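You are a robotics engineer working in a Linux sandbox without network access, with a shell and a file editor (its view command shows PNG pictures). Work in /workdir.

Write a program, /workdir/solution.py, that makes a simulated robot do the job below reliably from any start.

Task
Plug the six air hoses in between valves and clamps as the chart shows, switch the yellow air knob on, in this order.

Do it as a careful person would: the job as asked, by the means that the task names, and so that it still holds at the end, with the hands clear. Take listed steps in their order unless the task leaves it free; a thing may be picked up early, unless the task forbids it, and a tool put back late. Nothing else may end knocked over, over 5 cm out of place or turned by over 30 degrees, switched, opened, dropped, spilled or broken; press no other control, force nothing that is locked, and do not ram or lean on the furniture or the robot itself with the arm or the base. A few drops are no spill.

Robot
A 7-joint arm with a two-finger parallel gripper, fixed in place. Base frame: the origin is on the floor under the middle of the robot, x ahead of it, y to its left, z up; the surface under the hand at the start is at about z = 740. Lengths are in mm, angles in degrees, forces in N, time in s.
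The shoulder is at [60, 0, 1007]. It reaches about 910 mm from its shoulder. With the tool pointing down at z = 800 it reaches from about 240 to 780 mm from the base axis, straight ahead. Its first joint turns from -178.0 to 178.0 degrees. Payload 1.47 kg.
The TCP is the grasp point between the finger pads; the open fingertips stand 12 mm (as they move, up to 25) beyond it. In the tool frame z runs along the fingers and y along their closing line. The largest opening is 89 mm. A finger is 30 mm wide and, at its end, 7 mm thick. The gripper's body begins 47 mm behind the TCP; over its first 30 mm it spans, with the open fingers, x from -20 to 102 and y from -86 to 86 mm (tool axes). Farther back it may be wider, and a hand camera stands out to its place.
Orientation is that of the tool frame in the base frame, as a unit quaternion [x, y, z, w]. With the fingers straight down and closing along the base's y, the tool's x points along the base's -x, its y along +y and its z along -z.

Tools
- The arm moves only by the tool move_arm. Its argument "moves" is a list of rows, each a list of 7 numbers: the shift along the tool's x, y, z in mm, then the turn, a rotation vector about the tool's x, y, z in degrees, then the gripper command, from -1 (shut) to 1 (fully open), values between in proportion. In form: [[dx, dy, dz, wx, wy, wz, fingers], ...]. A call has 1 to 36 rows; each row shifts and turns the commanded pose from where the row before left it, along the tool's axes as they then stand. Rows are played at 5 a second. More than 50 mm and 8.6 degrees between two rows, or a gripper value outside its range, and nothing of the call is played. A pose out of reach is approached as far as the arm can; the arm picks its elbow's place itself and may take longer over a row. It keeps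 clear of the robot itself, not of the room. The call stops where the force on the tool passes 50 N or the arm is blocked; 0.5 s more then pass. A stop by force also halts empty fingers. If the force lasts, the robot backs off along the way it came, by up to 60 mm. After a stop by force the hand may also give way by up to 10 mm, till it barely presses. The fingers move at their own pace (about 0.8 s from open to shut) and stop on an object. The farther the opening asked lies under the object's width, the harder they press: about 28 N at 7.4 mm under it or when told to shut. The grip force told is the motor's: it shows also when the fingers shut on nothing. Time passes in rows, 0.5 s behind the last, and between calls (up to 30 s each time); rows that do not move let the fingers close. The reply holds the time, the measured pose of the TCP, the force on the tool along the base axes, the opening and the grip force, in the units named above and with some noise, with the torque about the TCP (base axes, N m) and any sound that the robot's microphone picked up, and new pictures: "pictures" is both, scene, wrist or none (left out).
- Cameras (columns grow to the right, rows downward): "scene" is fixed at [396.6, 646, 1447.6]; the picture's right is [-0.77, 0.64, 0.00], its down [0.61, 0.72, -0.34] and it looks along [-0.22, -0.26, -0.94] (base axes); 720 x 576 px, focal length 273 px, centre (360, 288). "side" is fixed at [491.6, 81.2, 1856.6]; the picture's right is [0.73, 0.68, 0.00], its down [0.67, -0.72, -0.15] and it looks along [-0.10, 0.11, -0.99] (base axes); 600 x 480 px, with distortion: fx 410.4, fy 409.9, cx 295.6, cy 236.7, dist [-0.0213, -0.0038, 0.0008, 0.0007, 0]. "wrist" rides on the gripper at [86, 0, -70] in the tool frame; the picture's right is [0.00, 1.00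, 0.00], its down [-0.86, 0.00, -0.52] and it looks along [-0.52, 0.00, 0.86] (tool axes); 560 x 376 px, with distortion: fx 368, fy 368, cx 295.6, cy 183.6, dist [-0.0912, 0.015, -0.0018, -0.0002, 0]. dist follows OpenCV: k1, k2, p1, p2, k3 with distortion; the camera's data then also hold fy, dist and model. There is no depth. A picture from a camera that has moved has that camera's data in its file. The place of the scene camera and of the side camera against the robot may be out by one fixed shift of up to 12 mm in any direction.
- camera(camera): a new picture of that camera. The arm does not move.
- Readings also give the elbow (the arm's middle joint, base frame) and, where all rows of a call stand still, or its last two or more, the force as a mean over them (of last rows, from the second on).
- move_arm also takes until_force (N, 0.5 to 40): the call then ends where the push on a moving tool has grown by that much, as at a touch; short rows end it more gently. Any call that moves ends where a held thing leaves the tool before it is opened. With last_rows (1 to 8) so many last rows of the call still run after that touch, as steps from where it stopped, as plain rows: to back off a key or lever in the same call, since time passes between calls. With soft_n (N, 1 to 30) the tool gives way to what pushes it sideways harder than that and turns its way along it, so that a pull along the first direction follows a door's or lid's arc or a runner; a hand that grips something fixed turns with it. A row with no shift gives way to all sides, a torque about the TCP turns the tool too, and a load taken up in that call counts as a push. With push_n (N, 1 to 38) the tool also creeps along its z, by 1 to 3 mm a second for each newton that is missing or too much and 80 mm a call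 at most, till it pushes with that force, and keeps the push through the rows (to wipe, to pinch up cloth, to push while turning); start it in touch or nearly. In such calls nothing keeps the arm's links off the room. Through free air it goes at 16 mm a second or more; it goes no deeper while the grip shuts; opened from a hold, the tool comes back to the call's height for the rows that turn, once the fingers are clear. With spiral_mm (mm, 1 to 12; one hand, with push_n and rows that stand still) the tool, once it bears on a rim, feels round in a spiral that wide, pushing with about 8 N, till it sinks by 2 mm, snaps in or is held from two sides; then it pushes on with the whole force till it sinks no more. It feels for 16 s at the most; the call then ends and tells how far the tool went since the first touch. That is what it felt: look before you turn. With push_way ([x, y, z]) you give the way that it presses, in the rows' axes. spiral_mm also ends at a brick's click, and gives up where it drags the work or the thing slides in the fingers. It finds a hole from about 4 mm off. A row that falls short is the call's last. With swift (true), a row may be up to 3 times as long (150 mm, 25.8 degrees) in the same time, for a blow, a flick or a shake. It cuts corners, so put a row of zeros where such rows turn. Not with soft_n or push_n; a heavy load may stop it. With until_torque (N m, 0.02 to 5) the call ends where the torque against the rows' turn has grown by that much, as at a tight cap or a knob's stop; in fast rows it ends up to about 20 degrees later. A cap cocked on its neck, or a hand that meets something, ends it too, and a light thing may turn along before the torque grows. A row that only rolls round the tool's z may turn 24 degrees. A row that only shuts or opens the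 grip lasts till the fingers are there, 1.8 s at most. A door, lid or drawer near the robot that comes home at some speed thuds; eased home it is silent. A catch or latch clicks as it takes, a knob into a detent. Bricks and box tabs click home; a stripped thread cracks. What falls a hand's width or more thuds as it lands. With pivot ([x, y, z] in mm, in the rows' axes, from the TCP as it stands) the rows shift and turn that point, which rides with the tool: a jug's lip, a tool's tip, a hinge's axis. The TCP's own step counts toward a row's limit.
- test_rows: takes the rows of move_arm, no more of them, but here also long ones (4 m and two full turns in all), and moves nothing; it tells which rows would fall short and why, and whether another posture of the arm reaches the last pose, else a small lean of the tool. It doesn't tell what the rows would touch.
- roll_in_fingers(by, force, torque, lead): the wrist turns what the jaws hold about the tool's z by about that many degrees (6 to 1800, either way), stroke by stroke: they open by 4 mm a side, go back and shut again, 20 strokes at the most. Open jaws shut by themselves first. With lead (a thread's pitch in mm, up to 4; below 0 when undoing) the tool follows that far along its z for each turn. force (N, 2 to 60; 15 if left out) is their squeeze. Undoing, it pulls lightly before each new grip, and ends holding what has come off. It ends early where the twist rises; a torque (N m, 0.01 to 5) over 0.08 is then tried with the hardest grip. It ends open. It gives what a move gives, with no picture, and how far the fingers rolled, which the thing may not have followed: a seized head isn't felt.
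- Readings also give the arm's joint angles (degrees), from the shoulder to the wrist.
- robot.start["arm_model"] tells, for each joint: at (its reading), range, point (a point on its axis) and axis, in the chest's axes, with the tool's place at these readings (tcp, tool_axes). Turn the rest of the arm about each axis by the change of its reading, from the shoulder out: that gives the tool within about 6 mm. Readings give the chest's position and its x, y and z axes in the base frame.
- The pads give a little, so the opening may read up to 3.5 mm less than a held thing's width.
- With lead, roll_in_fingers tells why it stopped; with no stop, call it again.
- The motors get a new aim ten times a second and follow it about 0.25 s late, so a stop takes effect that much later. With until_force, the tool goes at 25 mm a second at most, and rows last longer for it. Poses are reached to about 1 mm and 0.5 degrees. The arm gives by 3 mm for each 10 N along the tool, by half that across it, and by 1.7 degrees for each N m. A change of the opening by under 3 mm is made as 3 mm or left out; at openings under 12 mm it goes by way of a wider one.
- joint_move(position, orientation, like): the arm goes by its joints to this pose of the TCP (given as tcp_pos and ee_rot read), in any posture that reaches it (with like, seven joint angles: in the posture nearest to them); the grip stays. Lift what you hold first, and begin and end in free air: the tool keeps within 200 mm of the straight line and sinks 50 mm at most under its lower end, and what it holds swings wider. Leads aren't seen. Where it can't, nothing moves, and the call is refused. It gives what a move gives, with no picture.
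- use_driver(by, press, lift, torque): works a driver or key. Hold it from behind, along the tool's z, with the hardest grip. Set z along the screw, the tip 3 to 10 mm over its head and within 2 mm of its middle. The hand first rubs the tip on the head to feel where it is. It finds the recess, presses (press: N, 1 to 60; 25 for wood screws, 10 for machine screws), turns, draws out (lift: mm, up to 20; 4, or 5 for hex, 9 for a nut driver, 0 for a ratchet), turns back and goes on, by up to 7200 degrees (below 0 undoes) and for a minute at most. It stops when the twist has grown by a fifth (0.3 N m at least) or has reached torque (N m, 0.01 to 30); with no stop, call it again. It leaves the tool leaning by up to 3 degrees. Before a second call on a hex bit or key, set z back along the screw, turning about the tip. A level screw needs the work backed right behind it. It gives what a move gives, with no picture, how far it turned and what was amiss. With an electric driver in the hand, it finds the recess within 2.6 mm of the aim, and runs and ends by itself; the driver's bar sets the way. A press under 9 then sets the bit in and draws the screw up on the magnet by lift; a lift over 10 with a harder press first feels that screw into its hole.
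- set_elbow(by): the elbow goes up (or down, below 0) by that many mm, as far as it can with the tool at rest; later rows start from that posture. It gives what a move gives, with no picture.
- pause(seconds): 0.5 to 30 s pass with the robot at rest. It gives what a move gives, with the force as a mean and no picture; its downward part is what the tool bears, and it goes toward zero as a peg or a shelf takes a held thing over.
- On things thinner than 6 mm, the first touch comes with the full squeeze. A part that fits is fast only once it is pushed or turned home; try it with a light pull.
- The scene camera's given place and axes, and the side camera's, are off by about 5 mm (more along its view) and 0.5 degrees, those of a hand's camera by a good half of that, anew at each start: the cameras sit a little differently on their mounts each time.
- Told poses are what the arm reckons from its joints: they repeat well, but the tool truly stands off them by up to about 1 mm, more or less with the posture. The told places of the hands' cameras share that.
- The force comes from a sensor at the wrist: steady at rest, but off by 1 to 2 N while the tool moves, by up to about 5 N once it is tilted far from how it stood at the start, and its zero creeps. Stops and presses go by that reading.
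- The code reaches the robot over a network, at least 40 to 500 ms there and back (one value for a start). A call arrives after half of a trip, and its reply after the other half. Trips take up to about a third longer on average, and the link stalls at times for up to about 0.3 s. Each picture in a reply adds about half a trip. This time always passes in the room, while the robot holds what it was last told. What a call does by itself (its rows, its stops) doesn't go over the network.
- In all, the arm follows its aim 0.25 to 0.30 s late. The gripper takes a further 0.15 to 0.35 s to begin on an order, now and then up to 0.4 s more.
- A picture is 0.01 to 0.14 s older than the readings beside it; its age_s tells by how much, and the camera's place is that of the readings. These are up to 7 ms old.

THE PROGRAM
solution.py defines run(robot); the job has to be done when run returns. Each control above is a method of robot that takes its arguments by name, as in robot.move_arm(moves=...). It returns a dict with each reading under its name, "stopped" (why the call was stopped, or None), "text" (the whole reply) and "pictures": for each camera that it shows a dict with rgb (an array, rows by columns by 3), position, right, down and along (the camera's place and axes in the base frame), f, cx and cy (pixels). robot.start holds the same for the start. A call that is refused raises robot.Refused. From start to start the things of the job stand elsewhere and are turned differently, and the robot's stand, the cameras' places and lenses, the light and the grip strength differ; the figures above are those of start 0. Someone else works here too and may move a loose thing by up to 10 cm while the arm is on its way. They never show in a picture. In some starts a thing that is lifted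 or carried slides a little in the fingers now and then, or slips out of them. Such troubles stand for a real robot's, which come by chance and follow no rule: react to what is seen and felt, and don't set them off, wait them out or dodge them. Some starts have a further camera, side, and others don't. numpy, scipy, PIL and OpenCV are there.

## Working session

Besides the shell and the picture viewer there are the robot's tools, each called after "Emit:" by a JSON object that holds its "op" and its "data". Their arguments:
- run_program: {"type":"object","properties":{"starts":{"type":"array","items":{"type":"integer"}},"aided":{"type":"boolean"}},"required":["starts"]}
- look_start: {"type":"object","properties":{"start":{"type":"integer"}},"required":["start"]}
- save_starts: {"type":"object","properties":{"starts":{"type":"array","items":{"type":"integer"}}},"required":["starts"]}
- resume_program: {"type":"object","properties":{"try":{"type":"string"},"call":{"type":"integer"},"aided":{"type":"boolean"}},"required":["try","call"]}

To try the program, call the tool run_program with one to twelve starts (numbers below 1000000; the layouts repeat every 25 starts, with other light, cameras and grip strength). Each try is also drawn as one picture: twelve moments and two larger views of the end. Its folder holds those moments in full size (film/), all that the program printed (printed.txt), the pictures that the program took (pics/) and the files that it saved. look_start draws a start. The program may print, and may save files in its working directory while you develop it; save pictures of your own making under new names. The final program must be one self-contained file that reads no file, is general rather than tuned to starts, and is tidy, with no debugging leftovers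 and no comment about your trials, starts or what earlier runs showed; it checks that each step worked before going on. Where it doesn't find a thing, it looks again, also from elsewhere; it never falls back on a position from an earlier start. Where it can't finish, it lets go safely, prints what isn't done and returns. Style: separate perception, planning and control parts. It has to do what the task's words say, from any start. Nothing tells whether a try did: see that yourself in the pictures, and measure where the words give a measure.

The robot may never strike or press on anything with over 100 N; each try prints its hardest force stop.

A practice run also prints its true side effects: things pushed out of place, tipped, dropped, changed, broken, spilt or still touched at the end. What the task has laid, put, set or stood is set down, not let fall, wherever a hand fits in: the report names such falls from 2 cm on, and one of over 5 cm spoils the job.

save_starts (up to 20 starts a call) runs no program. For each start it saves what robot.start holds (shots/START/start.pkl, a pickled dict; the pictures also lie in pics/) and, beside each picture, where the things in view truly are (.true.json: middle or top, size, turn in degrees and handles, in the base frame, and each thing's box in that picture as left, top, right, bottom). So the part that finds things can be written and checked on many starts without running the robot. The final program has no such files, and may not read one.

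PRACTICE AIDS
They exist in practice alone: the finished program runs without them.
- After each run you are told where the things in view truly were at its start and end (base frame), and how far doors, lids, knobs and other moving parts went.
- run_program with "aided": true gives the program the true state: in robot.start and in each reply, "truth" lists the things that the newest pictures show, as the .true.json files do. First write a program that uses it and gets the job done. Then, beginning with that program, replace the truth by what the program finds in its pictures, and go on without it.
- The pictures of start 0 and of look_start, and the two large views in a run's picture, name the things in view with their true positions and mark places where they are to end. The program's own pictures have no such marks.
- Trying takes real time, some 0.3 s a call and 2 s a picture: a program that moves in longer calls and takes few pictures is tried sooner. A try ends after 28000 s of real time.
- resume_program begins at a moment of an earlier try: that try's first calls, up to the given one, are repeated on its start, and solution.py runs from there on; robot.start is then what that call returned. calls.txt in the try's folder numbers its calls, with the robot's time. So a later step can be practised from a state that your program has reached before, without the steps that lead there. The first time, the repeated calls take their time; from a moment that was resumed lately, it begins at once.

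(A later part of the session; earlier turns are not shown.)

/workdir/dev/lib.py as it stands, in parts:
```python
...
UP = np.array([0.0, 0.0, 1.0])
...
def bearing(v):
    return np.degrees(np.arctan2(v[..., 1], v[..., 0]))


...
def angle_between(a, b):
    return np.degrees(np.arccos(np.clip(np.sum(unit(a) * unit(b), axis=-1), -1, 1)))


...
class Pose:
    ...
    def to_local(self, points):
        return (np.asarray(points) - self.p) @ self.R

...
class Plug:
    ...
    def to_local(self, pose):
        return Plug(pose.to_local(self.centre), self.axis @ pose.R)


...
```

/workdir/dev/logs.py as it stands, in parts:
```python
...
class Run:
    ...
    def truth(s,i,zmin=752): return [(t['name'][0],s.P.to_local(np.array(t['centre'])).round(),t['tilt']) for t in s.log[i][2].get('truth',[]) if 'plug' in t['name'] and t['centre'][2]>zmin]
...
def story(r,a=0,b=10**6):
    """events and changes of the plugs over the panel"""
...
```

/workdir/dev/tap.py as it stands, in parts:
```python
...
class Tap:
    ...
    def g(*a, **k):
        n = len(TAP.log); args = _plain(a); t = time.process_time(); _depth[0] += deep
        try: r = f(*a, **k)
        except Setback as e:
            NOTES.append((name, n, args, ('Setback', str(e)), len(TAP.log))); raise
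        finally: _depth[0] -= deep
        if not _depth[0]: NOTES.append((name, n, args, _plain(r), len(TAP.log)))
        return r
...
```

Emit:
{"op": "run_program", "data": {"starts": [70,69,77,81,60,61,62,63,64,65,66,68], "aided": true}}

```text
start 70: the program ran to its end; ended at 1667 s after 648 calls; force stops 0; side effects: none; picture: runs/038_start70/film.png
truly, at the start (base frame, mm): blue air hose middle [349.0, 126.0, 744.0]; blue hose plug middle [318.0, 15.0, 748.0], turned -127.0 degrees; blue hose plug middle [370.0, 12.0, 748.0], turned -48.0 degrees; blue air hose middle [493.0, 163.0, 744.0]; blue hose plug middle [428.0, 62.0, 748.0], turned -157.0 degrees; blue hose plug middle [477.0, 52.0, 748.0], turned -150.0 degrees; blue air hose middle [617.0, 199.0, 746.0]; blue hose plug middle [559.0, 103.0, 748.0], turned 58.0 degrees; blue hose plug middle [595.0, 94.0, 750.0], turned 100.0 degrees; red air hose middle [317.0, -566.0, 744.0]; red hose plug middle [335.0, -451.0, 748.0], turned -66.0 degrees; red hose plug middle [383.0, -471.0, 748.0], turned -152.0 degrees; red air hose middle [463.0, -590.0, 744.0]; red hose plug middle [453.0, -473.0, 748.0], turned -78.0 degrees; red hose plug middle [484.0, -482.0, 748.0], turned -44.0 degrees; red air hose middle [583.0, -608.0, 746.0]
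truly, at the end (base frame, mm): blue air hose middle [479.0, -147.0, 902.0]; blue hose plug middle [500.0, -88.0, 797.0], turned -132.0 degrees; blue hose plug middle [435.0, -200.0, 799.0], turned -86.0 degrees; blue air hose middle [482.0, -172.0, 908.0]; blue hose plug middle [435.0, -152.0, 799.0], turned 165.0 degrees; blue hose plug middle [500.0, -200.0, 797.0], turned 67.0 degrees; blue air hose middle [486.0, -277.0, 902.0]; blue hose plug middle [500.0, -312.0, 797.0], turned -12.0 degrees; blue hose plug middle [435.0, -248.0, 799.0], turned -25.0 degrees; red air hose middle [487.0, -194.0, 900.0]; red hose plug middle [397.0, -152.0, 800.0], turned -139.0 degrees; red hose plug middle [570.0, -200.0, 797.0], turned 50.0 degrees; red air hose middle [475.0, -137.0, 897.0]; red hose plug middle [397.0, -200.0, 800.0], turned -95.0 degrees; red hose plug middle [570.0, -88.0, 797.0], turned -99.0 degrees; red air hose middle [483.0, -281.0, 895.0]
Setback at the blue hose 2-A: the arm fell short
Setback at the blue hose 2-A: the arm fell short
Setback at the blue hose 2-A: the arm fell short
Setback at the blue hose 2-A: the arm fell short
Done: six hoses are plugged in and the air is on.
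real 2150 cpu 230 robot 1666 calls 649

start 69: the program ran to its end; ended at 1263 s after 560 calls; force stops 0; side effects: none; picture: runs/038_start69/film.png
truly, at the start (base frame, mm): blue air hose middle [43.0, 491.0, 744.0]; blue hose plug middle [114.0, 399.0, 748.0], turned -74.0 degrees; blue hose plug middle [147.0, 439.0, 748.0], turned 5.0 degrees; blue air hose middle [142.0, 623.0, 744.0]; blue hose plug middle [198.0, 522.0, 748.0], turned -83.0 degrees; blue hose plug middle [236.0, 556.0, 748.0], turned -4.0 degrees; blue air hose middle [222.0, 665.0, 744.0]; blue hose plug middle [286.0, 568.0, 748.0], turned -78.0 degrees; blue hose plug middle [321.0, 605.0, 748.0], turned 1.0 degrees; red air hose middle [621.0, -11.0, 744.0]; red hose plug middle [514.0, 34.0, 748.0], turned -6.0 degrees; red hose plug middle [544.0, 76.0, 748.0], turned -59.0 degrees; red air hose middle [724.0, 46.0, 744.0]; red hose plug middle [609.0, 56.0, 748.0], turned 21.0 degrees; red hose plug middle [621.0, 91.0, 748.0], turned -19.0 degrees; red air hose middle [710.0, 86.0, 750.0]
truly, at the end (base frame, mm): blue air hose middle [391.0, 366.0, 908.0]; blue hose plug middle [345.0, 342.0, 799.0], turned -153.0 degrees; blue hose plug middle [424.0, 354.0, 797.0], turned 49.0 degrees; blue air hose middle [371.0, 379.0, 904.0]; blue hose plug middle [345.0, 433.0, 797.0], turned -75.0 degrees; blue hose plug middle [378.0, 308.0, 799.0], turned -22.0 degrees; blue air hose middle [472.0, 291.0, 901.0]; blue hose plug middle [503.0, 274.0, 797.0], turned 29.0 degrees; blue hose plug middle [412.0, 274.0, 799.0], turned -8.0 degrees; red air hose middle [410.0, 350.0, 901.0]; red hose plug middle [318.0, 315.0, 799.0], turned -106.0 degrees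; red hose plug middle [474.0, 403.0, 797.0], turned 107.0 degrees; red air hose middle [363.0, 380.0, 897.0]; red hose plug middle [352.0, 281.0, 800.0], turned -49.0 degrees; red hose plug middle [394.0, 482.0, 797.0], turned -69.0 degrees; red air hose middle [475.0, 285.0, 897.0]
Setback at the blue hose 1-B: the arm was stopped: stopped in row 5: the held thing left the tool; the commanded pose is now the measured one
REFUSED joint_move it found no way there; nothing moved
REFUSED joint_move it found no way there; nothing moved
Done: six hoses are plugged in and the air is on.
real 1661 cpu 93 robot 1263 calls 561

start 77: the program ran to its end; ended at 1361 s after 688 calls; force stops 0; side effects: none; picture: runs/038_start77/film.png
truly, at the start (base frame, mm): blue air hose middle [101.0, 511.0, 744.0]; blue hose plug middle [149.0, 405.0, 748.0], turned -88.0 degrees; blue hose plug middle [190.0, 436.0, 748.0], turned -8.0 degrees; blue air hose middle [269.0, 595.0, 744.0]; blue hose plug middle [296.0, 482.0, 748.0], turned -83.0 degrees; blue hose plug middle [343.0, 505.0, 748.0], turned -34.0 degrees; blue air hose middle [280.0, 640.0, 749.0]; blue hose plug middle [371.0, 576.0, 749.0], turned 8.0 degrees; blue hose plug middle [385.0, 621.0, 748.0], turned 146.0 degrees; red air hose middle [656.0, 11.0, 744.0]; red hose plug middle [548.0, 52.0, 748.0], turned 12.0 degrees; red hose plug middle [577.0, 95.0, 748.0], turned -74.0 degrees; red air hose middle [726.0, 83.0, 744.0]; red hose plug middle [623.0, 136.0, 748.0], turned 6.0 degrees; red hose plug middle [657.0, 175.0, 748.0], turned -81.0 degrees; red air hose middle [834.0, 175.0, 744.0]
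truly, at the end (base frame, mm): blue air hose middle [475.0, 361.0, 904.0]; blue hose plug middle [495.0, 354.0, 797.0], turned -50.0 degrees; blue hose plug middle [415.0, 341.0, 800.0], turned 69.0 degrees; blue air hose middle [459.0, 375.0, 902.0]; blue hose plug middle [416.0, 433.0, 797.0], turned -63.0 degrees; blue hose plug middle [449.0, 308.0, 799.0], turned -27.0 degrees; blue air hose middle [541.0, 288.0, 903.0]; blue hose plug middle [574.0, 275.0, 797.0], turned 32.0 degrees; blue hose plug middle [483.0, 273.0, 799.0], turned 8.0 degrees; red air hose middle [470.0, 355.0, 896.0]; red hose plug middle [544.0, 403.0, 797.0], turned 151.0 degrees; red hose plug middle [388.0, 315.0, 799.0], turned 137.0 degrees; red air hose middle [436.0, 384.0, 893.0]; red hose plug middle [422.0, 281.0, 800.0], turned -49.0 degrees; red hose plug middle [465.0, 482.0, 797.0], turned -52.0 degrees; red air hose middle [541.0, 282.0, 895.0]
Done: six hoses are plugged in and the air is on.
real 1933 cpu 112 robot 1361 calls 689

start 81: the program ran to its end; ended at 1161 s after 554 calls; force stops 0; side effects: none; picture: runs/038_start81/film.png
truly, at the start (base frame, mm): blue air hose middle [118.0, 480.0, 746.0]; blue hose plug middle [155.0, 370.0, 748.0], turned 23.0 degrees; blue hose plug middle [195.0, 396.0, 749.0], turned 46.0 degrees; blue air hose middle [154.0, 540.0, 746.0]; blue hose plug middle [241.0, 467.0, 748.0], turned -103.0 degrees; blue hose plug middle [264.0, 503.0, 748.0], turned -116.0 degrees; blue air hose middle [344.0, 668.0, 744.0]; blue hose plug middle [345.0, 553.0, 748.0], turned -112.0 degrees; blue hose plug middle [395.0, 564.0, 748.0], turned -32.0 degrees; red air hose middle [524.0, -87.0, 742.0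]; red hose plug middle [465.0, 13.0, 748.0], turned -163.0 degrees; red hose plug middle [514.0, 28.0, 748.0], turned -156.0 degrees; red air hose middle [731.0, 33.0, 746.0]; red hose plug middle [620.0, 64.0, 748.0], turned -100.0 degrees; red hose plug middle [633.0, 77.0, 749.0], turned -128.0 degrees; red air hose middle [794.0, 72.0, 746.0]
truly, at the end (base frame, mm): blue air hose middle [408.0, 345.0, 903.0]; blue hose plug middle [381.0, 397.0, 798.0], turned -74.0 degrees; blue hose plug middle [414.0, 272.0, 800.0], turned -22.0 degrees; blue air hose middle [425.0, 336.0, 907.0]; blue hose plug middle [380.0, 306.0, 799.0], turned -155.0 degrees; blue hose plug middle [460.0, 318.0, 797.0], turned 75.0 degrees; blue air hose middle [503.0, 253.0, 902.0]; blue hose plug middle [539.0, 239.0, 798.0], turned 46.0 degrees; blue hose plug middle [448.0, 238.0, 799.0], turned 24.0 degrees; red air hose middle [446.0, 316.0, 901.0]; red hose plug middle [353.0, 279.0, 800.0], turned -99.0 degrees; red hose plug middle [509.0, 367.0, 797.0], turned 108.0 degrees; red air hose middle [508.0, 249.0, 895.0]; red hose plug middle [588.0, 288.0, 797.0], turned 174.0 degrees; red hose plug middle [421.0, 212.0, 799.0], turned 136.0 degrees; red air hose middle [400.0, 346.0, 897.0]
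REFUSED joint_move it found no way there; nothing moved
REFUSED joint_move it found no way there; nothing moved
REFUSED joint_move it found no way there; nothing moved
REFUSED joint_move it found no way there; nothing moved
Done: six hoses are plugged in and the air is on.
real 1605 cpu 87 robot 1160 calls 555

start 60: the program ran to its end; ended at 1344 s after 587 calls; force stops 0; side effects: none; picture: runs/038_start60/film.png
truly, at the start (base frame, mm): blue air hose middle [162.0, 549.0, 744.0]; blue hose plug middle [186.0, 436.0, 748.0], turned -100.0 degrees; blue hose plug middle [233.0, 457.0, 748.0], turned -21.0 degrees; blue air hose middle [263.0, 626.0, 744.0]; blue hose plug middle [273.0, 510.0, 748.0], turned -106.0 degrees; blue hose plug middle [323.0, 527.0, 748.0], turned -27.0 degrees; blue air hose middle [328.0, 722.0, 744.0]; blue hose plug middle [337.0, 607.0, 748.0], turned -108.0 degrees; blue hose plug middle [386.0, 622.0, 748.0], turned -28.0 degrees; red air hose middle [646.0, 44.0, 744.0]; red hose plug middle [562.0, 125.0, 748.0], turned -11.0 degrees; red hose plug middle [606.0, 153.0, 748.0], turned -97.0 degrees; red air hose middle [750.0, 114.0, 744.0]; red hose plug middle [654.0, 179.0, 748.0], turned -1.0 degrees; red hose plug middle [692.0, 214.0, 748.0], turned -88.0 degrees; red air hose middle [813.0, 170.0, 744.0]
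truly, at the end (base frame, mm): blue air hose middle [490.0, 400.0, 900.0]; blue hose plug middle [530.0, 389.0, 797.0], turned 131.0 degrees; blue hose plug middle [451.0, 377.0, 799.0], turned 74.0 degrees; blue air hose middle [485.0, 410.0, 907.0]; blue hose plug middle [451.0, 468.0, 797.0], turned -42.0 degrees; blue hose plug middle [484.0, 343.0, 799.0], turned 0.0 degrees; blue air hose middle [574.0, 324.0, 903.0]; blue hose plug middle [609.0, 310.0, 798.0], turned 32.0 degrees; blue hose plug middle [519.0, 309.0, 799.0], turned 23.0 degrees; red air hose middle [507.0, 396.0, 900.0]; red hose plug middle [424.0, 350.0, 799.0], turned -124.0 degrees; red hose plug middle [579.0, 438.0, 797.0], turned -156.0 degrees; red air hose middle [467.0, 417.0, 895.0]; red hose plug middle [458.0, 316.0, 799.0], turned -48.0 degrees; red hose plug middle [500.0, 517.0, 798.0], turned -58.0 degrees; red air hose middle [574.0, 319.0, 894.0]
REFUSED joint_move it found no way there; nothing moved
Done: six hoses are plugged in and the air is on.
real 1762 cpu 120 robot 1343 calls 588

start 61: the program ran to its end; ended at 1037 s after 467 calls; force stops 0; side effects: none; picture: runs/038_start61/film.png
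truly, at the start (base frame, mm): blue air hose middle [124.0, 431.0, 744.0]; blue hose plug middle [200.0, 344.0, 748.0], turned -71.0 degrees; blue hose plug middle [231.0, 386.0, 748.0], turned 8.0 degrees; blue air hose middle [184.0, 615.0, 744.0]; blue hose plug middle [258.0, 526.0, 748.0], turned -79.0 degrees; blue hose plug middle [289.0, 567.0, 748.0], turned 11.0 degrees; blue air hose middle [252.0, 580.0, 745.0]; blue hose plug middle [323.0, 485.0, 748.0], turned -10.0 degrees; blue hose plug middle [352.0, 528.0, 748.0], turned 9.0 degrees; red air hose middle [631.0, -63.0, 744.0]; red hose plug middle [545.0, 14.0, 748.0], turned -9.0 degrees; red hose plug middle [587.0, 44.0, 748.0], turned -95.0 degrees; red air hose middle [655.0, 46.0, 744.0]; red hose plug middle [564.0, 119.0, 748.0], turned -6.0 degrees; red hose plug middle [605.0, 151.0, 748.0], turned -92.0 degrees; red air hose middle [827.0, 129.0, 744.0]
truly, at the end (base frame, mm): blue air hose middle [473.0, 361.0, 904.0]; blue hose plug middle [495.0, 354.0, 798.0], turned -53.0 degrees; blue hose plug middle [415.0, 341.0, 799.0], turned 74.0 degrees; blue air hose middle [540.0, 254.0, 897.0]; blue hose plug middle [574.0, 274.0, 797.0], turned 26.0 degrees; blue hose plug middle [483.0, 274.0, 799.0], turned -2.0 degrees; blue air hose middle [452.0, 363.0, 900.0]; blue hose plug middle [416.0, 433.0, 797.0], turned -63.0 degrees; blue hose plug middle [449.0, 308.0, 799.0], turned -14.0 degrees; red air hose middle [437.0, 383.0, 895.0]; red hose plug middle [422.0, 281.0, 799.0], turned -45.0 degrees; red hose plug middle [465.0, 482.0, 797.0], turned -64.0 degrees; red air hose middle [474.0, 353.0, 899.0]; red hose plug middle [544.0, 403.0, 797.0], turned 170.0 degrees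; red hose plug middle [389.0, 315.0, 799.0], turned 137.0 degrees; red air hose middle [539.0, 295.0, 894.0]
REFUSED joint_move it found no way there; nothing moved
Done: six hoses are plugged in and the air is on.
real 1424 cpu 85 robot 1037 calls 468

start 62: the program ran to its end; ended at 1204 s after 506 calls; force stops 0; side effects: none; picture: runs/038_start62/film.png
truly, at the start (base frame, mm): blue air hose middle [71.0, 511.0, 745.0]; blue hose plug middle [115.0, 406.0, 748.0], turned -133.0 degrees; blue hose plug middle [153.0, 430.0, 748.0], turned -145.0 degrees; blue air hose middle [88.0, 552.0, 746.0]; blue hose plug middle [188.0, 505.0, 749.0], turned -176.0 degrees; blue hose plug middle [196.0, 519.0, 748.0], turned -76.0 degrees; blue air hose middle [189.0, 604.0, 744.0]; blue hose plug middle [288.0, 544.0, 748.0], turned -54.0 degrees; blue hose plug middle [305.0, 593.0, 748.0], turned 26.0 degrees; red air hose middle [513.0, -18.0, 744.0]; red hose plug middle [447.0, 77.0, 748.0], turned -23.0 degrees; red hose plug middle [495.0, 97.0, 748.0], turned -109.0 degrees; red air hose middle [679.0, 66.0, 744.0]; red hose plug middle [573.0, 114.0, 748.0], turned 9.0 degrees; red hose plug middle [604.0, 155.0, 748.0], turned -78.0 degrees; red air hose middle [787.0, 163.0, 744.0]
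truly, at the end (base frame, mm): blue air hose middle [465.0, 289.0, 902.0]; blue hose plug middle [503.0, 274.0, 798.0], turned 46.0 degrees; blue hose plug middle [413.0, 273.0, 799.0], turned 22.0 degrees; blue air hose middle [388.0, 374.0, 902.0]; blue hose plug middle [345.0, 433.0, 797.0], turned -71.0 degrees; blue hose plug middle [378.0, 308.0, 799.0], turned -17.0 degrees; blue air hose middle [380.0, 372.0, 903.0]; blue hose plug middle [344.0, 341.0, 800.0], turned -148.0 degrees; blue hose plug middle [424.0, 354.0, 797.0], turned 88.0 degrees; red air hose middle [412.0, 350.0, 900.0]; red hose plug middle [318.0, 315.0, 800.0], turned -104.0 degrees; red hose plug middle [474.0, 403.0, 798.0], turned 108.0 degrees; red air hose middle [360.0, 387.0, 897.0]; red hose plug middle [351.0, 281.0, 799.0], turned -45.0 degrees; red hose plug middle [394.0, 482.0, 797.0], turned -69.0 degrees; red air hose middle [468.0, 286.0, 893.0]
REFUSED joint_move it found no way there; nothing moved
REFUSED joint_move it found no way there; nothing moved
Done: six hoses are plugged in and the air is on.
real 1530 cpu 82 robot 1204 calls 507

start 63: the program ran to its end; ended at 1853 s after 775 calls; force stops 0; side effects: none; picture: runs/038_start63/film.png
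truly, at the start (base frame, mm): blue air hose middle [210.0, 432.0, 745.0]; blue hose plug middle [242.0, 320.0, 748.0], turned -30.0 degrees; blue hose plug middle [289.0, 347.0, 749.0], turned 131.0 degrees; blue air hose middle [256.0, 446.0, 746.0]; blue hose plug middle [366.0, 398.0, 748.0], turned 76.0 degrees; blue hose plug middle [370.0, 474.0, 748.0], turned 90.0 degrees; blue air hose middle [315.0, 597.0, 744.0]; blue hose plug middle [391.0, 510.0, 748.0], turned -71.0 degrees; blue hose plug middle [421.0, 552.0, 748.0], turned 8.0 degrees; red air hose middle [647.0, -128.0, 744.0]; red hose plug middle [589.0, -28.0, 748.0], turned -163.0 degrees; red hose plug middle [638.0, -13.0, 748.0], turned -153.0 degrees; red air hose middle [812.0, -26.0, 744.0]; red hose plug middle [702.0, 11.0, 748.0], turned 15.0 degrees; red hose plug middle [729.0, 55.0, 748.0], turned -72.0 degrees; red air hose middle [831.0, 66.0, 744.0]
truly, at the end (base frame, mm): blue air hose middle [606.0, 204.0, 905.0]; blue hose plug middle [645.0, 204.0, 797.0], turned 30.0 degrees; blue hose plug middle [554.0, 203.0, 800.0], turned 34.0 degrees; blue air hose middle [527.0, 310.0, 895.0]; blue hose plug middle [487.0, 362.0, 797.0], turned -75.0 degrees; blue hose plug middle [520.0, 237.0, 799.0], turned -40.0 degrees; blue air hose middle [546.0, 290.0, 896.0]; blue hose plug middle [566.0, 283.0, 797.0], turned 14.0 degrees; blue hose plug middle [486.0, 271.0, 799.0], turned 76.0 degrees; red air hose middle [552.0, 290.0, 901.0]; red hose plug middle [460.0, 244.0, 800.0], turned -117.0 degrees; red hose plug middle [615.0, 332.0, 797.0], turned -137.0 degrees; red air hose middle [526.0, 313.0, 900.0]; red hose plug middle [493.0, 210.0, 799.0], turned -62.0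 degrees; red hose plug middle [536.0, 411.0, 797.0], turned -166.0 degrees; red air hose middle [454.0, 138.0, 776.0]
REFUSED joint_move it found no way there; nothing moved
REFUSED joint_move it found no way there; nothing moved
REFUSED joint_move it found no way there; nothing moved
Setback at the red hose 3-C: the loose plug stands where it cannot be taken
Setback at the red hose 3-C: the loose plug stands where it cannot be taken
Setback at the red hose 3-C: the loose plug is not where it was seen
Setback at the red hose 3-C: the loose plug stands where it cannot be taken
Setback at the red hose 3-C: the loose plug is not where it was seen
Setback at the red hose 3-C: the loose plug stands where it cannot be taken
Setback at the red hose 3-C: the fingers shut to 18 mm instead of 14 mm
Setback at the red hose 3-C: the loose plug stands where it cannot be taken
Setback at the red hose 3-C: the fingers met something
Setback at the red hose 3-C: the loose plug was not found
Setback at the red hose 3-C: the fingers met something
Setback at the red hose 3-C: the fingers met something
Setback at the red hose 3-C: the loose plug was not found
Setback at the red hose 3-C: the fingers met something
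Gave up, as the fingers met something. Not done: the red hose 3-C, the air knob.
real 2545 cpu 278 robot 1853 calls 776

start 64: the program ran to its end; ended at 1297 s after 551 calls; force stops 0; side effects: none; picture: runs/038_start64/film.png
truly, at the start (base frame, mm): blue air hose middle [216.0, 436.0, 744.0]; blue hose plug middle [279.0, 339.0, 748.0], turned -78.0 degrees; blue hose plug middle [315.0, 376.0, 748.0], turned -17.0 degrees; blue air hose middle [264.0, 495.0, 744.0]; blue hose plug middle [336.0, 403.0, 748.0], turned -50.0 degrees; blue hose plug middle [368.0, 444.0, 748.0], turned 5.0 degrees; blue air hose middle [321.0, 577.0, 744.0]; blue hose plug middle [415.0, 508.0, 748.0], turned -58.0 degrees; blue hose plug middle [435.0, 556.0, 748.0], turned 21.0 degrees; red air hose middle [671.0, -119.0, 744.0]; red hose plug middle [582.0, -45.0, 748.0], turned -7.0 degrees; red hose plug middle [624.0, -13.0, 748.0], turned -93.0 degrees; red air hose middle [757.0, -61.0, 744.0]; red hose plug middle [682.0, 28.0, 748.0], turned -17.0 degrees; red hose plug middle [729.0, 51.0, 748.0], turned -104.0 degrees; red air hose middle [852.0, 59.0, 744.0]
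truly, at the end (base frame, mm): blue air hose middle [620.0, 178.0, 884.0]; blue hose plug middle [645.0, 204.0, 797.0], turned 33.0 degrees; blue hose plug middle [554.0, 203.0, 799.0], turned 35.0 degrees; blue air hose middle [538.0, 280.0, 904.0]; blue hose plug middle [566.0, 283.0, 797.0], turned 10.0 degrees; blue hose plug middle [486.0, 271.0, 799.0], turned 74.0 degrees; blue air hose middle [524.0, 309.0, 903.0]; blue hose plug middle [487.0, 362.0, 797.0], turned -73.0 degrees; blue hose plug middle [520.0, 237.0, 799.0], turned -33.0 degrees; red air hose middle [514.0, 314.0, 900.0]; red hose plug middle [493.0, 210.0, 799.0], turned -58.0 degrees; red hose plug middle [536.0, 411.0, 797.0], turned -166.0 degrees; red air hose middle [539.0, 273.0, 892.0]; red hose plug middle [459.0, 244.0, 799.0], turned -71.0 degrees; red hose plug middle [615.0, 332.0, 798.0], turned -34.0 degrees; red air hose middle [608.0, 225.0, 891.0]
REFUSED joint_move it found no way there; nothing moved
Done: six hoses are plugged in and the air is on.
real 1745 cpu 113 robot 1297 calls 552

start 65: the program ran to its end; ended at 1308 s after 585 calls; force stops 0; side effects: none; picture: runs/038_start65/film.png
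truly, at the start (base frame, mm): blue air hose middle [105.0, 502.0, 746.0]; blue hose plug middle [187.0, 419.0, 748.0], turned 16.0 degrees; blue hose plug middle [199.0, 446.0, 749.0], turned 94.0 degrees; blue air hose middle [131.0, 552.0, 746.0]; blue hose plug middle [241.0, 516.0, 748.0], turned 76.0 degrees; blue hose plug middle [244.0, 552.0, 748.0], turned 31.0 degrees; blue air hose middle [274.0, 683.0, 744.0]; blue hose plug middle [339.0, 588.0, 748.0], turned -78.0 degrees; blue hose plug middle [374.0, 626.0, 748.0], turned 2.0 degrees; red air hose middle [609.0, 44.0, 746.0]; red hose plug middle [502.0, 81.0, 748.0], turned 49.0 degrees; red hose plug middle [517.0, 114.0, 748.0], turned 62.0 degrees; red air hose middle [657.0, 65.0, 746.0]; red hose plug middle [609.0, 166.0, 749.0], turned 72.0 degrees; red hose plug middle [639.0, 180.0, 748.0], turned -11.0 degrees; red air hose middle [776.0, 137.0, 744.0]
truly, at the end (base frame, mm): blue air hose middle [508.0, 328.0, 899.0]; blue hose plug middle [539.0, 310.0, 798.0], turned 28.0 degrees; blue hose plug middle [448.0, 309.0, 800.0], turned -13.0 degrees; blue air hose middle [419.0, 410.0, 905.0]; blue hose plug middle [380.0, 468.0, 797.0], turned -41.0 degrees; blue hose plug middle [413.0, 343.0, 800.0], turned -21.0 degrees; blue air hose middle [433.0, 397.0, 905.0]; blue hose plug middle [380.0, 377.0, 799.0], turned -164.0 degrees; blue hose plug middle [460.0, 389.0, 797.0], turned 151.0 degrees; red air hose middle [404.0, 421.0, 899.0]; red hose plug middle [387.0, 316.0, 799.0], turned -75.0 degrees; red hose plug middle [430.0, 518.0, 797.0], turned -136.0 degrees; red air hose middle [513.0, 330.0, 899.0]; red hose plug middle [588.0, 359.0, 797.0], turned -165.0 degrees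; red hose plug middle [421.0, 283.0, 800.0], turned 139.0 degrees; red air hose middle [433.0, 388.0, 896.0]
REFUSED joint_move it found no way there; nothing moved
Done: six hoses are plugged in and the air is on.
real 1772 cpu 94 robot 1308 calls 586

start 66: the program ran to its end; ended at 1832 s after 800 calls; force stops 0; side effects: hs blue3 hose is still touched; picture: runs/038_start66/film.png
truly, at the start (base frame, mm): blue air hose middle [63.0, 528.0, 744.0]; blue hose plug middle [135.0, 438.0, 748.0], turned -73.0 degrees; blue hose plug middle [167.0, 478.0, 748.0], turned 6.0 degrees; blue air hose middle [173.0, 669.0, 744.0]; blue hose plug middle [223.0, 565.0, 748.0], turned -86.0 degrees; blue hose plug middle [263.0, 597.0, 748.0], turned 6.0 degrees; blue air hose middle [256.0, 654.0, 744.0]; blue hose plug middle [324.0, 556.0, 748.0], turned 33.0 degrees; blue hose plug middle [335.0, 607.0, 748.0], turned 46.0 degrees; red air hose middle [646.0, 28.0, 744.0]; red hose plug middle [545.0, 86.0, 748.0], turned 3.0 degrees; red hose plug middle [581.0, 124.0, 748.0], turned -84.0 degrees; red air hose middle [740.0, 119.0, 744.0]; red hose plug middle [627.0, 144.0, 748.0], turned 21.0 degrees; red hose plug middle [649.0, 191.0, 748.0], turned -66.0 degrees; red air hose middle [822.0, 213.0, 744.0]
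truly, at the end (base frame, mm): blue air hose middle [436.0, 392.0, 904.0]; blue hose plug middle [460.0, 389.0, 797.0], turned -27.0 degrees; blue hose plug middle [380.0, 377.0, 799.0], turned 58.0 degrees; blue air hose middle [410.0, 412.0, 896.0]; blue hose plug middle [414.0, 343.0, 799.0], turned 66.0 degrees; blue hose plug middle [381.0, 468.0, 797.0], turned 31.0 degrees; blue air hose middle [606.0, 241.0, 821.0]; blue hose plug middle [539.0, 310.0, 797.0], turned 55.0 degrees; blue hose plug middle [660.0, 319.0, 756.0], turned -16.0 degrees; red air hose middle [435.0, 384.0, 890.0]; red hose plug middle [509.0, 438.0, 797.0], turned 130.0 degrees; red hose plug middle [353.0, 350.0, 799.0], turned 126.0 degrees; red air hose middle [406.0, 421.0, 895.0]; red hose plug middle [387.0, 317.0, 799.0], turned -46.0 degrees; red hose plug middle [430.0, 518.0, 797.0], turned -78.0 degrees; red air hose middle [822.0, 213.0, 744.0]
Setback at the blue hose 2-A: the fingers came down on something
REFUSED joint_move it found no way there; nothing moved
REFUSED joint_move it found no way there; nothing moved
REFUSED joint_move it found no way there; nothing moved
Setback at the blue hose 3-C: the loose plug is not where it was seen
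Setback at the blue hose 3-C: the fingers shut to 5 mm instead of 14 mm
Setback at the blue hose 3-C: the loose plug is not where it was seen
Setback at the blue hose 3-C: the fingers shut to 5 mm instead of 14 mm
Setback at the blue hose 3-C: the fingers shut to 0 mm instead of 14 mm
Setback at the blue hose 3-C: the fingers shut to 5 mm instead of 14 mm
Setback at the blue hose 3-C: the loose plug is not where it was seen
Setback at the blue hose 3-C: the loose plug is not where it was seen
Setback at the blue hose 3-C: the plug did not go home
Setback at the blue hose 3-C: the loose plug is not where it was seen
Setback at the blue hose 3-C: the loose plug is not where it was seen
Setback at the blue hose 3-C: the loose plug stands where it cannot be taken
Setback at the blue hose 3-C: the fingers shut to 0 mm instead of 14 mm
Setback at the blue hose 3-C: the loose plug is not where it was seen
Gave up, as the loose plug is not where it was seen. Not done: the blue hose 3-C, the red hose 3-C, the air knob.
real 2495 cpu 162 robot 1832 calls 801

start 68: the program ran to its end; ended at 1137 s after 530 calls; force stops 0; side effects: none; picture: runs/038_start68/film.png
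truly, at the start (base frame, mm): blue air hose middle [172.0, 430.0, 744.0]; blue hose plug middle [224.0, 330.0, 748.0], turned -69.0 degrees; blue hose plug middle [267.0, 359.0, 748.0], turned -15.0 degrees; blue air hose middle [229.0, 515.0, 744.0]; blue hose plug middle [289.0, 414.0, 748.0], turned -82.0 degrees; blue hose plug middle [324.0, 452.0, 748.0], turned 2.0 degrees; blue air hose middle [293.0, 592.0, 744.0]; blue hose plug middle [377.0, 513.0, 748.0], turned -65.0 degrees; blue hose plug middle [403.0, 557.0, 748.0], turned 14.0 degrees; red air hose middle [651.0, -46.0, 744.0]; red hose plug middle [539.0, -19.0, 748.0], turned 19.0 degrees; red hose plug middle [562.0, 28.0, 748.0], turned -67.0 degrees; red air hose middle [717.0, 22.0, 744.0]; red hose plug middle [613.0, 73.0, 748.0], turned 7.0 degrees; red hose plug middle [646.0, 113.0, 748.0], turned -80.0 degrees; red air hose middle [789.0, 67.0, 744.0]
truly, at the end (base frame, mm): blue air hose middle [539.0, 221.0, 902.0]; blue hose plug middle [574.0, 204.0, 798.0], turned 27.0 degrees; blue hose plug middle [483.0, 203.0, 799.0], turned 5.0 degrees; blue air hose middle [468.0, 284.0, 908.0]; blue hose plug middle [415.0, 271.0, 799.0], turned -150.0 degrees; blue hose plug middle [495.0, 283.0, 797.0], turned 108.0 degrees; blue air hose middle [449.0, 304.0, 898.0]; blue hose plug middle [416.0, 362.0, 797.0], turned -89.0 degrees; blue hose plug middle [449.0, 237.0, 799.0], turned -42.0 degrees; red air hose middle [447.0, 313.0, 901.0]; red hose plug middle [422.0, 210.0, 800.0], turned -56.0 degrees; red hose plug middle [465.0, 411.0, 797.0], turned -162.0 degrees; red air hose middle [483.0, 275.0, 899.0]; red hose plug middle [388.0, 244.0, 800.0], turned -88.0 degrees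; red hose plug middle [544.0, 332.0, 798.0], turned 107.0 degrees; red air hose middle [539.0, 215.0, 896.0]
Setback at the blue hose 2-A: the arm was stopped: stopped in row 4: the held thing left the tool; the commanded pose is now the measured one
Setback at the red hose 2-A: the arm was stopped: stopped in row 9: the held thing left the tool; the commanded pose is now the measured one
Setback at the red hose 3-C: the arm was stopped: stopped in row 6: the held thing left the tool; the commanded pose is now the measured one
Setback at the red hose 3-C: the arm was stopped: stopped in row 8: the held thing left the tool; the commanded pose is now the measured one
Done: six hoses are plugged in and the air is on.
real 1522 cpu 94 robot 1137 calls 531
```

```bash
cd /workdir/dev; cat logs.py; python3 - <<'EOF'
from logs import *
r=Run('038_start66')
story(r,560,801)
EOF
```

```text
from lib import *
import pickle, glob
def read(run):
    return pickle.load(open(f'/workdir/runs/{run}/log.pkl','rb'))
def views_of(log, mount=np.zeros(6), white=np.ones(3), P=None):
    out=[]; last=None
    for i,(name,kw,r) in enumerate(log):
        if 'tcp_pos' in r: last=r
        if i and 'wrist' in r.get('pictures',{}):
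            v=View(r['pictures']['wrist'],Pose(np.array(last['tcp_pos']),Rotation.from_quat(last['ee_rot']).as_matrix()),last['finger_gap']); v.correct(mount,white,P); v.call=i; out.append(v)
    return out
def surveys():
    for d in sorted(glob.glob('/workdir/runs/00[89]_*')):
        run=d.split('/')[-1]; log,notes=read(run); p,R,mount,white=notes[0]
        vs=views_of(log,mount,white); 
        yield run.split('start')[1], Pose(p,R), vs, ({'blue':vs[3:5],'red':vs[6:8]} if len(vs)==8 else {'blue':vs[3:4],'red':vs[5:6]})
def sheet(ims,cols,name='a'):
    h=max(i.shape[0] for i in ims); w=max(i.shape[1] for i in ims); M=np.zeros((h*-(-len(ims)//cols),w*cols,3),np.uint8)
    for k,i in enumerate(ims): M[k//cols*h:k//cols*h+i.shape[0],k%cols*w:k%cols*w+i.shape[1]]=np.clip(i,0,255)
    cv2.imwrite(f'/workdir/tmp/{name}.png',M[...,::-1])
def label(im,t):
    im=np.ascontiguousarray(np.clip(im,0,255).astype(np.uint8)); cv2.putText(im,str(t),(3,16),0,0.55,(255,255,0),2); return im
np.set_printoptions(suppress=True, precision=1, linewidth=200)
def thaw(x):
    if isinstance(x,tuple) and len(x)==2 and isinstance(x[0],str) and isinstance(x[1],dict) and x[0] in globals(): 
        try: return globals()[x[0]](**{k:thaw(v) for k,v in x[1].items()})
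        except TypeError: return {k:thaw(v) for k,v in x[1].items()}
    if isinstance(x,tuple) and len(x)==6 and isinstance(x[0],str) and x[0]=='room':
        r=Room(thaw(x[1])); r.seated,r.arches=x[2:4]; r.loose_arches=x[4] if isinstance(x[4],dict) else {}; return r
    if isinstance(x,(list,tuple)): return type(x)(thaw(v) for v in x)
    if isinstance(x,dict): return {k:thaw(v) for k,v in x.items()}
    return x
class Run:
    def __init__(s,run):
        s.name=run; s.log,notes=read(run); s.notes=[(n,a,thaw(args),thaw(r),b) for n,a,args,r,b in notes]
        fp=[n for n in s.notes if n[0]=='fit_panel']; s.P,s.mount=fp[-1][3]; s.white=[n for n in s.notes if n[0]=='plate_white'][-1][3]
        s.views={v.call:v for v in views_of(s.log,s.mount,s.white,s.P)}
    def pose(s,i):
        while 'tcp_pos' not in s.log[i][2]: i-=1
        r=s.log[i][2]; return Pose(np.array(r['tcp_pos']),Rotation.from_quat(r['ee_rot']).as_matrix())
    def of(s,name): return [n for n in s.notes if n[0]==name]
    def truth(s,i,zmin=752): return [(t['name'][0],s.P.to_local(np.array(t['centre'])).round(),t['tilt']) for t in s.log[i][2].get('truth',[]) if 'plug' in t['name'] and t['centre'][2]>zmin]
    def dump(s,a=1,b=None,q=False):
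        for i in range(a,min(b or len(s.log),len(s.log))):
            n,kw,r=s.log[i]
            if 'refused' in r: print(i,n,'REFUSED',np.round(kw.get('like',0))); continue
            if n=='camera': print(i,'camera',*['%s%s%s'%t for t in s.truth(i)]); continue
            p=s.pose(i); z=p.R[:,2]@s.P.R
            print(i,n[:4],len(kw.get('moves',[])),kw.get('until_force',''),'t',r['time_s'],s.P.to_local(p.p),'psi %.0f tilt %.0f cam %.0f'%(bearing(z),angle_between(z,-UP),bearing(p.R[:,0]@s.P.R)),'F',np.array(r['contact_force'])@s.P.R,'gap',r['finger_gap'],r.get('heard',''),(r['stopped'] or '')[:60],np.round(r['joint angles']).astype(int) if q else '')
    def pics(s,calls,cols=3,scale=1,name='a'):
        sheet([label(cv2.resize(s.views[c].rgb,None,fx=scale,fy=scale),c) for c in calls],cols,name)
def story(r,a=0,b=10**6):
    """events and changes of the plugs over the panel"""
    ev={}
    for n in r.notes:
        if n[0] in ('plug_in_first','plug_in_second','unplug','replug','grasp','seat_plug','set_down','recover','switch_on','check_plugs'):
            ev.setdefault(n[1],[]).insert(0,n[0]+(' '+''.join(n[2][2]) if n[0]=='seat_plug' else ''))
            if isinstance(n[3],tuple) and n[3] and isinstance(n[3][0],str) and n[3][0]=='Setback' and n[0] in('plug_in_first','plug_in_second','switch_on'): ev.setdefault(n[4],[]).insert(0,'!!'+n[3][1][:40])
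    last={}
    for i,(n,kw,x) in enumerate(r.log):
        if not a<=i<b: continue
        out=list(ev.get(i,[]))
        for c,p,t in r.truth(i):
            if abs(p[1])>200: continue
            key=next((k for k,v in last.items() if v[0]==c and distance(v[1],p)<1.8 and abs(v[2]-t)<5),None)
            if key is None: out.append('%s(%d,%d,%d)%d'%(c,*p,t)); last={k:v for k,v in last.items() if not(v[0]==c and distance(v[1],p)<8)}; last[i,len(out)]=(c,p,t)
        if x.get('heard'): out.append(str(x['heard']))
        if out: print(i,' '.join(out),end=' | ')
    print()
def arches(r,a=0,b=10**6):
    """changes of the hoses over the panel: centroid, top"""
    last=[]
    for i,(n,kw,x) in enumerate(r.log):
        if not a<=i<b: continue
        out=[]
        for t in x.get('truth',[]):
            if 'air hose' in t['name']:
                c=r.P.to_local(np.array(t['centre'])); k=np.append(c,t['top_z'])
                if abs(c[1])<200 and 760<c[2]<960 and not any(n==t['name'] and distance(k,o)<7 for n,o in last):
                    last=[(n,o) for n,o in last if not(n==t['name'] and distance(k,o)<25)]+[(t['name'],k)]; out.append('%s(%d,%d,%d)^%d'%(t['name'][0],*k))
        if out: print(i,*out,end=' | ')
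    print()
560 b(33,-1,798)1 b(-32,47,800)1 b(-32,-1,800)1 b(33,111,798)1 b(34,-112,800)1 b(83,-189,759)40 r(103,-1,798)2 r(-70,47,800)1 r(-69,0,800)2 r(103,112,798)0 | 561 b(34,-113,806)3 b(84,-189,760)35 | 562 b(32,-112,808)2 b(83,-189,759)40 pop | 563 b(50,-116,1297)2 | 564 b(46,-141,1158)2 b(21,-194,992)10 | 565 b(48,-142,1039)2 | 567 b(34,-112,847)2 | 568 seat_plug Cblue | 569 b(33,-112,821)2 | 570 b(34,-113,815)1 | 571 b(34,-112,810)1 | 572 b(36,-114,815)1 | 573 b(36,-114,812)1 | 574 b(31,-112,815)1 | 575 b(31,-112,811)1 | 576 b(34,-112,815)1 | 577 b(34,-112,809)1 | 580 b(34,-112,807)1 | 581 b(33,-112,804)2 | 584 b(34,-112,798)1 snap | 588 plug_in_second | 599 recover !!the loose plug is not where it was seen | 601 plug_in_second | 611 recover !!the loose plug is not where it was seen | 613 plug_in_second | 627 b(-26,-49,843)11 | 628 seat_plug 3blue | 629 b(-27,-47,822)7 | 630 b(-25,-47,814)6 | 632 b(-23,-45,815)7 | 634 b(-27,-48,815)7 | 640 b(8,-108,768)47 | 641 b(9,-110,768)47 | 665 recover !!the plug did not go home | 667 replug grasp | 675 b(34,-112,805)2 b(10,-112,768)47 | 676 b(33,-112,808)1 pop | 677 b(46,-119,1297)1 | 678 b(54,-136,1158)1 b(49,-194,983)6 | 679 b(53,-136,1037)2 | 682 seat_plug Cblue b(32,-114,848)1 | 683 b(33,-112,821)1 | 684 b(34,-111,815)1 | 685 b(34,-112,810)2 | 686 b(36,-112,815)2 | 687 b(37,-113,812)2 | 688 b(31,-111,814)2 | 689 b(32,-111,810)2 | 690 b(34,-112,816)2 | 691 b(34,-112,810)2 | 694 b(34,-112,808)2 | 695 b(33,-112,804)2 | 698 b(33,-112,798)1 snap | 702 plug_in_second | 711 b(98,-199,758)46 | 713 recover !!the loose plug is not where it was seen | 714 b(100,-199,759)43 | 715 plug_in_second | 725 b(123,-193,756)54 | 727 recover !!the loose plug is not where it was seen | 728 b(117,-191,757)49 | 729 plug_in_second | 737 recover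 !!the loose plug stands where it cannot be | 738 replug grasp | 745 b(33,-113,800)1 | 746 b(34,-113,806)2 b(119,-191,758)45 | 747 b(32,-112,807)2 | 748 b(34,-113,814)2 pop | 749 b(50,-116,1297)2 b(61,-200,1115)10 | 750 b(32,-144,1160)3 | 751 b(32,-144,1038)3 | 753 b(35,-114,850)3 | 754 seat_plug Cblue | 755 b(34,-111,821)1 | 756 b(35,-112,815)1 | 757 b(34,-112,810)1 | 758 b(37,-113,816)1 | 759 b(36,-112,812)1 | 760 b(32,-112,816)1 | 761 b(33,-112,810)2 | 764 b(33,-112,807)2 | 765 b(33,-112,804)2 | 768 b(34,-112,798)1 snap | 772 plug_in_second | 785 b(100,-190,758)44 | 786 recover !!the fingers shut to 0 mm instead of 14 m b(89,-190,758)45 | 787 b(92,-189,760)36 | 788 plug_in_second | 797 b(128,-192,756)54 | 799 recover !!the loose plug is not where it was seen | 800 b(126,-191,757)50 | 
```

View /workdir/runs/038_start66/film.png

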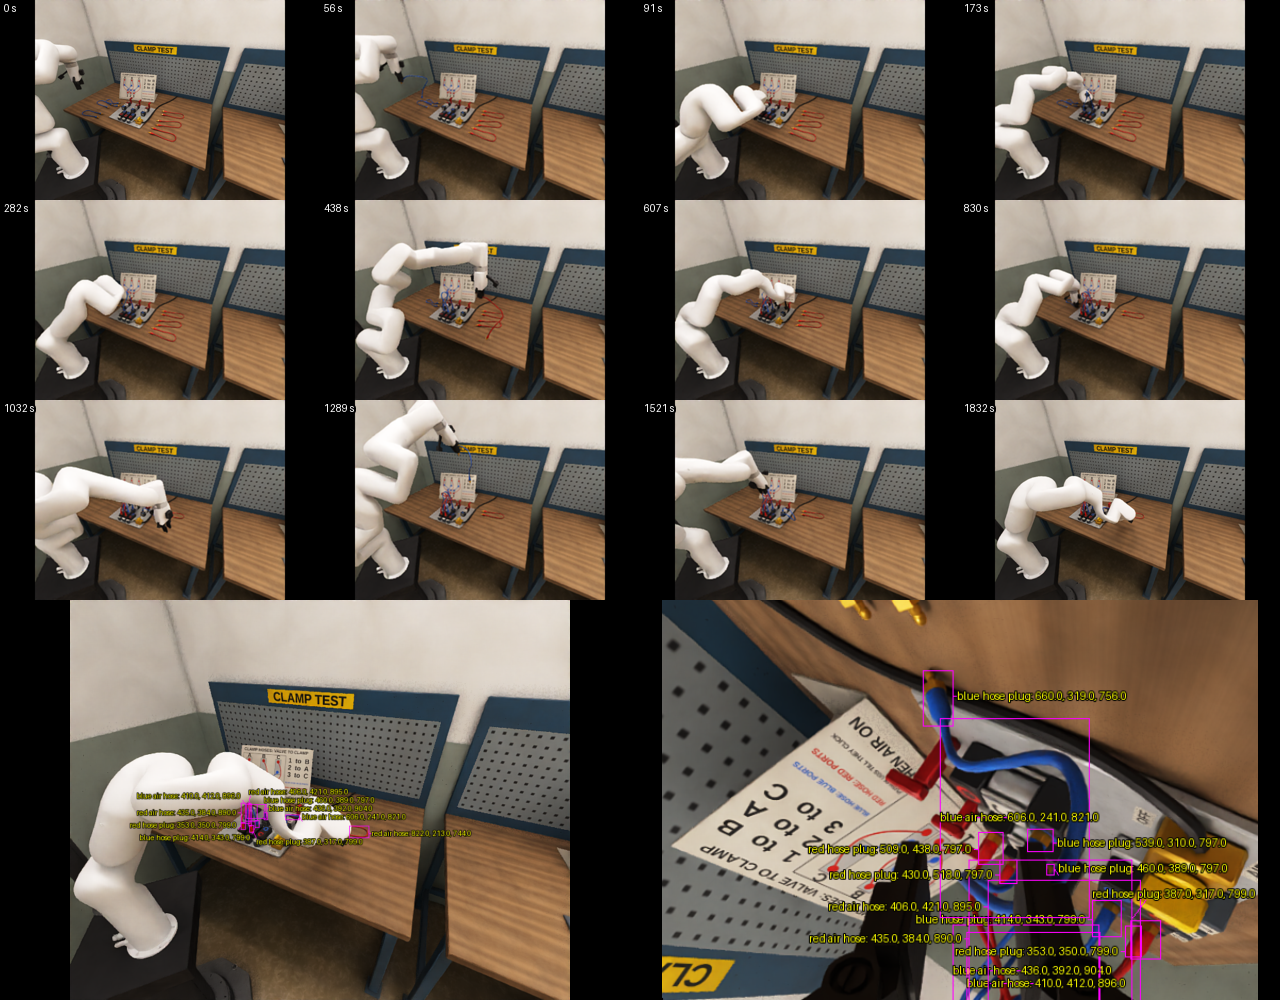

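```bash
cd /workdir/dev; python3 - <<'EOF'
from logs import *
r=Run('038_start66')
story(r,380,565)
for n in r.notes:
    if n[1]>430 and n[0] in('fit_plug',):
        p,f=n[3]; g=n[2][2]
        print(n[1],'fit',round(f,2),r.P.to_local(p.centre),'tilt',round(angle_between(p.axis,-UP)),'az',round(bearing(p.axis@r.P.R)),'guess',r.P.to_local(g.centre),round(angle_between(g.axis,-UP)),round(bearing(g.axis@r.P.R)), [t for t in r.truth(n[1]-1) if t[0]=='b' and t[1][2]<790])
EOF
```

```text
380 b(33,-1,798)1 b(-32,47,800)1 b(-32,-1,800)1 b(33,111,798)1 r(103,-1,798)2 r(-70,47,800)1 r(-69,0,800)2 r(103,112,798)0 | 385 set_down | 391 grasp | 403 b(34,-144,1159)2 | 404 b(34,-144,1040)2 | 406 b(31,-112,849)2 | 407 seat_plug Cblue | 408 b(33,-112,821)3 | 409 b(34,-112,815)3 | 410 b(34,-112,809)3 | 411 b(37,-113,815)3 | 412 b(36,-113,811)3 | 413 b(32,-111,815)3 | 414 b(31,-112,811)3 | 415 b(34,-112,815)3 | 416 b(34,-112,809)2 | 420 b(33,-112,804)2 | 423 b(34,-112,798)1 snap | 427 plug_in_second | 434 b(75,-187,761)34 | 436 recover !!the loose plug is not where it was seen | 437 b(62,-193,761)33 | 438 plug_in_second | 446 b(71,-189,760)38 | 448 b(74,-189,759)42 | 449 b(86,-189,759)44 | 450 b(83,-191,756)55 | 451 recover !!the fingers shut to 5 mm instead of 14 m b(81,-191,756)54 | 452 b(84,-189,758)44 | 453 b(79,-189,760)39 | 454 plug_in_second | 463 b(104,-191,757)51 | 465 recover !!the loose plug is not where it was seen | 466 b(95,-191,758)47 | 467 replug grasp b(94,-189,758)44 | 475 b(34,-112,800)1 | 476 b(34,-112,805)2 | 477 b(32,-112,807)2 | 478 b(34,-114,814)2 pop | 479 b(48,-117,1296)1 b(27,-197,1115)15 | 480 b(46,-142,1158)1 | 481 b(46,-141,1037)1 | 483 b(35,-112,847)1 | 484 seat_plug Cblue | 485 b(33,-110,821)1 | 486 b(34,-112,815)2 | 487 b(34,-112,809)2 | 488 b(37,-113,816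)1 | 489 b(36,-112,811)2 | 490 b(32,-112,815)2 | 491 b(33,-112,810)2 | 492 b(33,-112,815)2 | 493 b(34,-112,809)1 | 496 b(34,-112,807)2 | 497 b(33,-112,804)2 | 500 b(33,-112,798)2 snap | 504 plug_in_second | 515 b(102,-189,758)47 | 517 b(110,-196,754)80 | 518 recover !!the fingers shut to 5 mm instead of 14 m b(109,-197,755)86 | 521 plug_in_second | 532 b(101,-191,757)49 | 533 b(97,-191,755)56 | 534 recover !!the fingers shut to 0 mm instead of 14 m b(102,-189,759)41 | 535 b(80,-191,759)40 | 536 plug_in_second | 545 b(82,-190,758)44 | 547 b(89,-190,759)43 | 548 b(93,-190,758)44 | 549 b(92,-190,757)51 | 550 recover !!the fingers shut to 5 mm instead of 14 m b(90,-192,757)50 | 552 b(82,-190,759)40 | 553 replug grasp | 560 b(34,-112,800)1 | 561 b(34,-113,806)3 b(84,-189,760)35 | 562 b(32,-112,808)2 b(83,-189,759)40 pop | 563 b(50,-116,1297)2 | 564 b(21,-194,992)10 | 
436 fit 0.4 [  14.5 -215.7  764.6] tilt 25 az -96 guess [  16.2 -217.3  762.2] 26 -87 [('b', array([  75., -187.,  761.]), 34)]
448 fit 0.72 [  69.9 -193.1  763.1] tilt 36 az -9 guess [  61.4 -192.6  762.5] 31 -21 [('b', array([  71., -189.,  760.]), 38)]
465 fit 0.37 [  81.6 -186.7  765. ] tilt 41 az 20 guess [  79.2 -188.   760.8] 36 -7 [('b', array([ 104., -191.,  757.]), 51)]
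515 fit 0.79 [  20.7 -218.9  763.2] tilt 35 az -74 guess [  22.6 -220.3  761.7] 31 -81 [('b', array([  24., -217.,  757.]), 50)]
531 fit 0.8 [  75.7 -203.5  760.8] tilt 41 az -26 guess [  71.3 -202.8  760. ] 38 -27 [('b', array([  77., -202.,  759.]), 42)]
547 fit 0.85 [  81.5 -190.2  760.1] tilt 41 az -12 guess [  79.7 -189.9  759.6] 37 -13 [('b', array([  82., -190.,  759.]), 43)]
599 fit 0.28 [  28.7 -222.7  759.8] tilt 33 az -76 guess [  28.2 -223.2  760.6] 35 -78 [('b', array([  64., -229.,  758.]), 46)]
611 fit 0.44 [  70.5 -229.2  762.9] tilt 41 az -50 guess [  66.8 -228.3  759.9] 40 -51 [('b', array([ 105., -218.,  756.]), 54)]
624 fit 0.86 [  90.  -208.4  758.4] tilt 44 az -24 guess [  90.4 -208.6  758.8] 42 -25 [('b', array([  89., -210.,  758.]), 46)]
713 fit 0.28 [  53.3 -210.8  762.1] tilt 28 az -47 guess [  53.6 -211.4  761.2] 29 -48 [('b', array([  98., -199.,  758.]), 46)]
727 fit 0.45 [ 103.6 -196.4  763.6] tilt 46 az -4 guess [  99.4 -198.6  759.3] 41 -11 [('b', array([ 123., -193.,  756.]), 54)]
783 fit 0.85 [  41.7 -218.3  762. ] tilt 27 az -68 guess [  42.4 -217.6  762.2] 26 -79 [('b', array([  42., -219.,  761.]), 31)]
799 fit 0.32 [  92.9 -185.8  760.9] tilt 35 az 6 guess [  91.9 -187.6  761. ] 33 -2 [('b', array([ 128., -192.,  756.]), 54)]
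```

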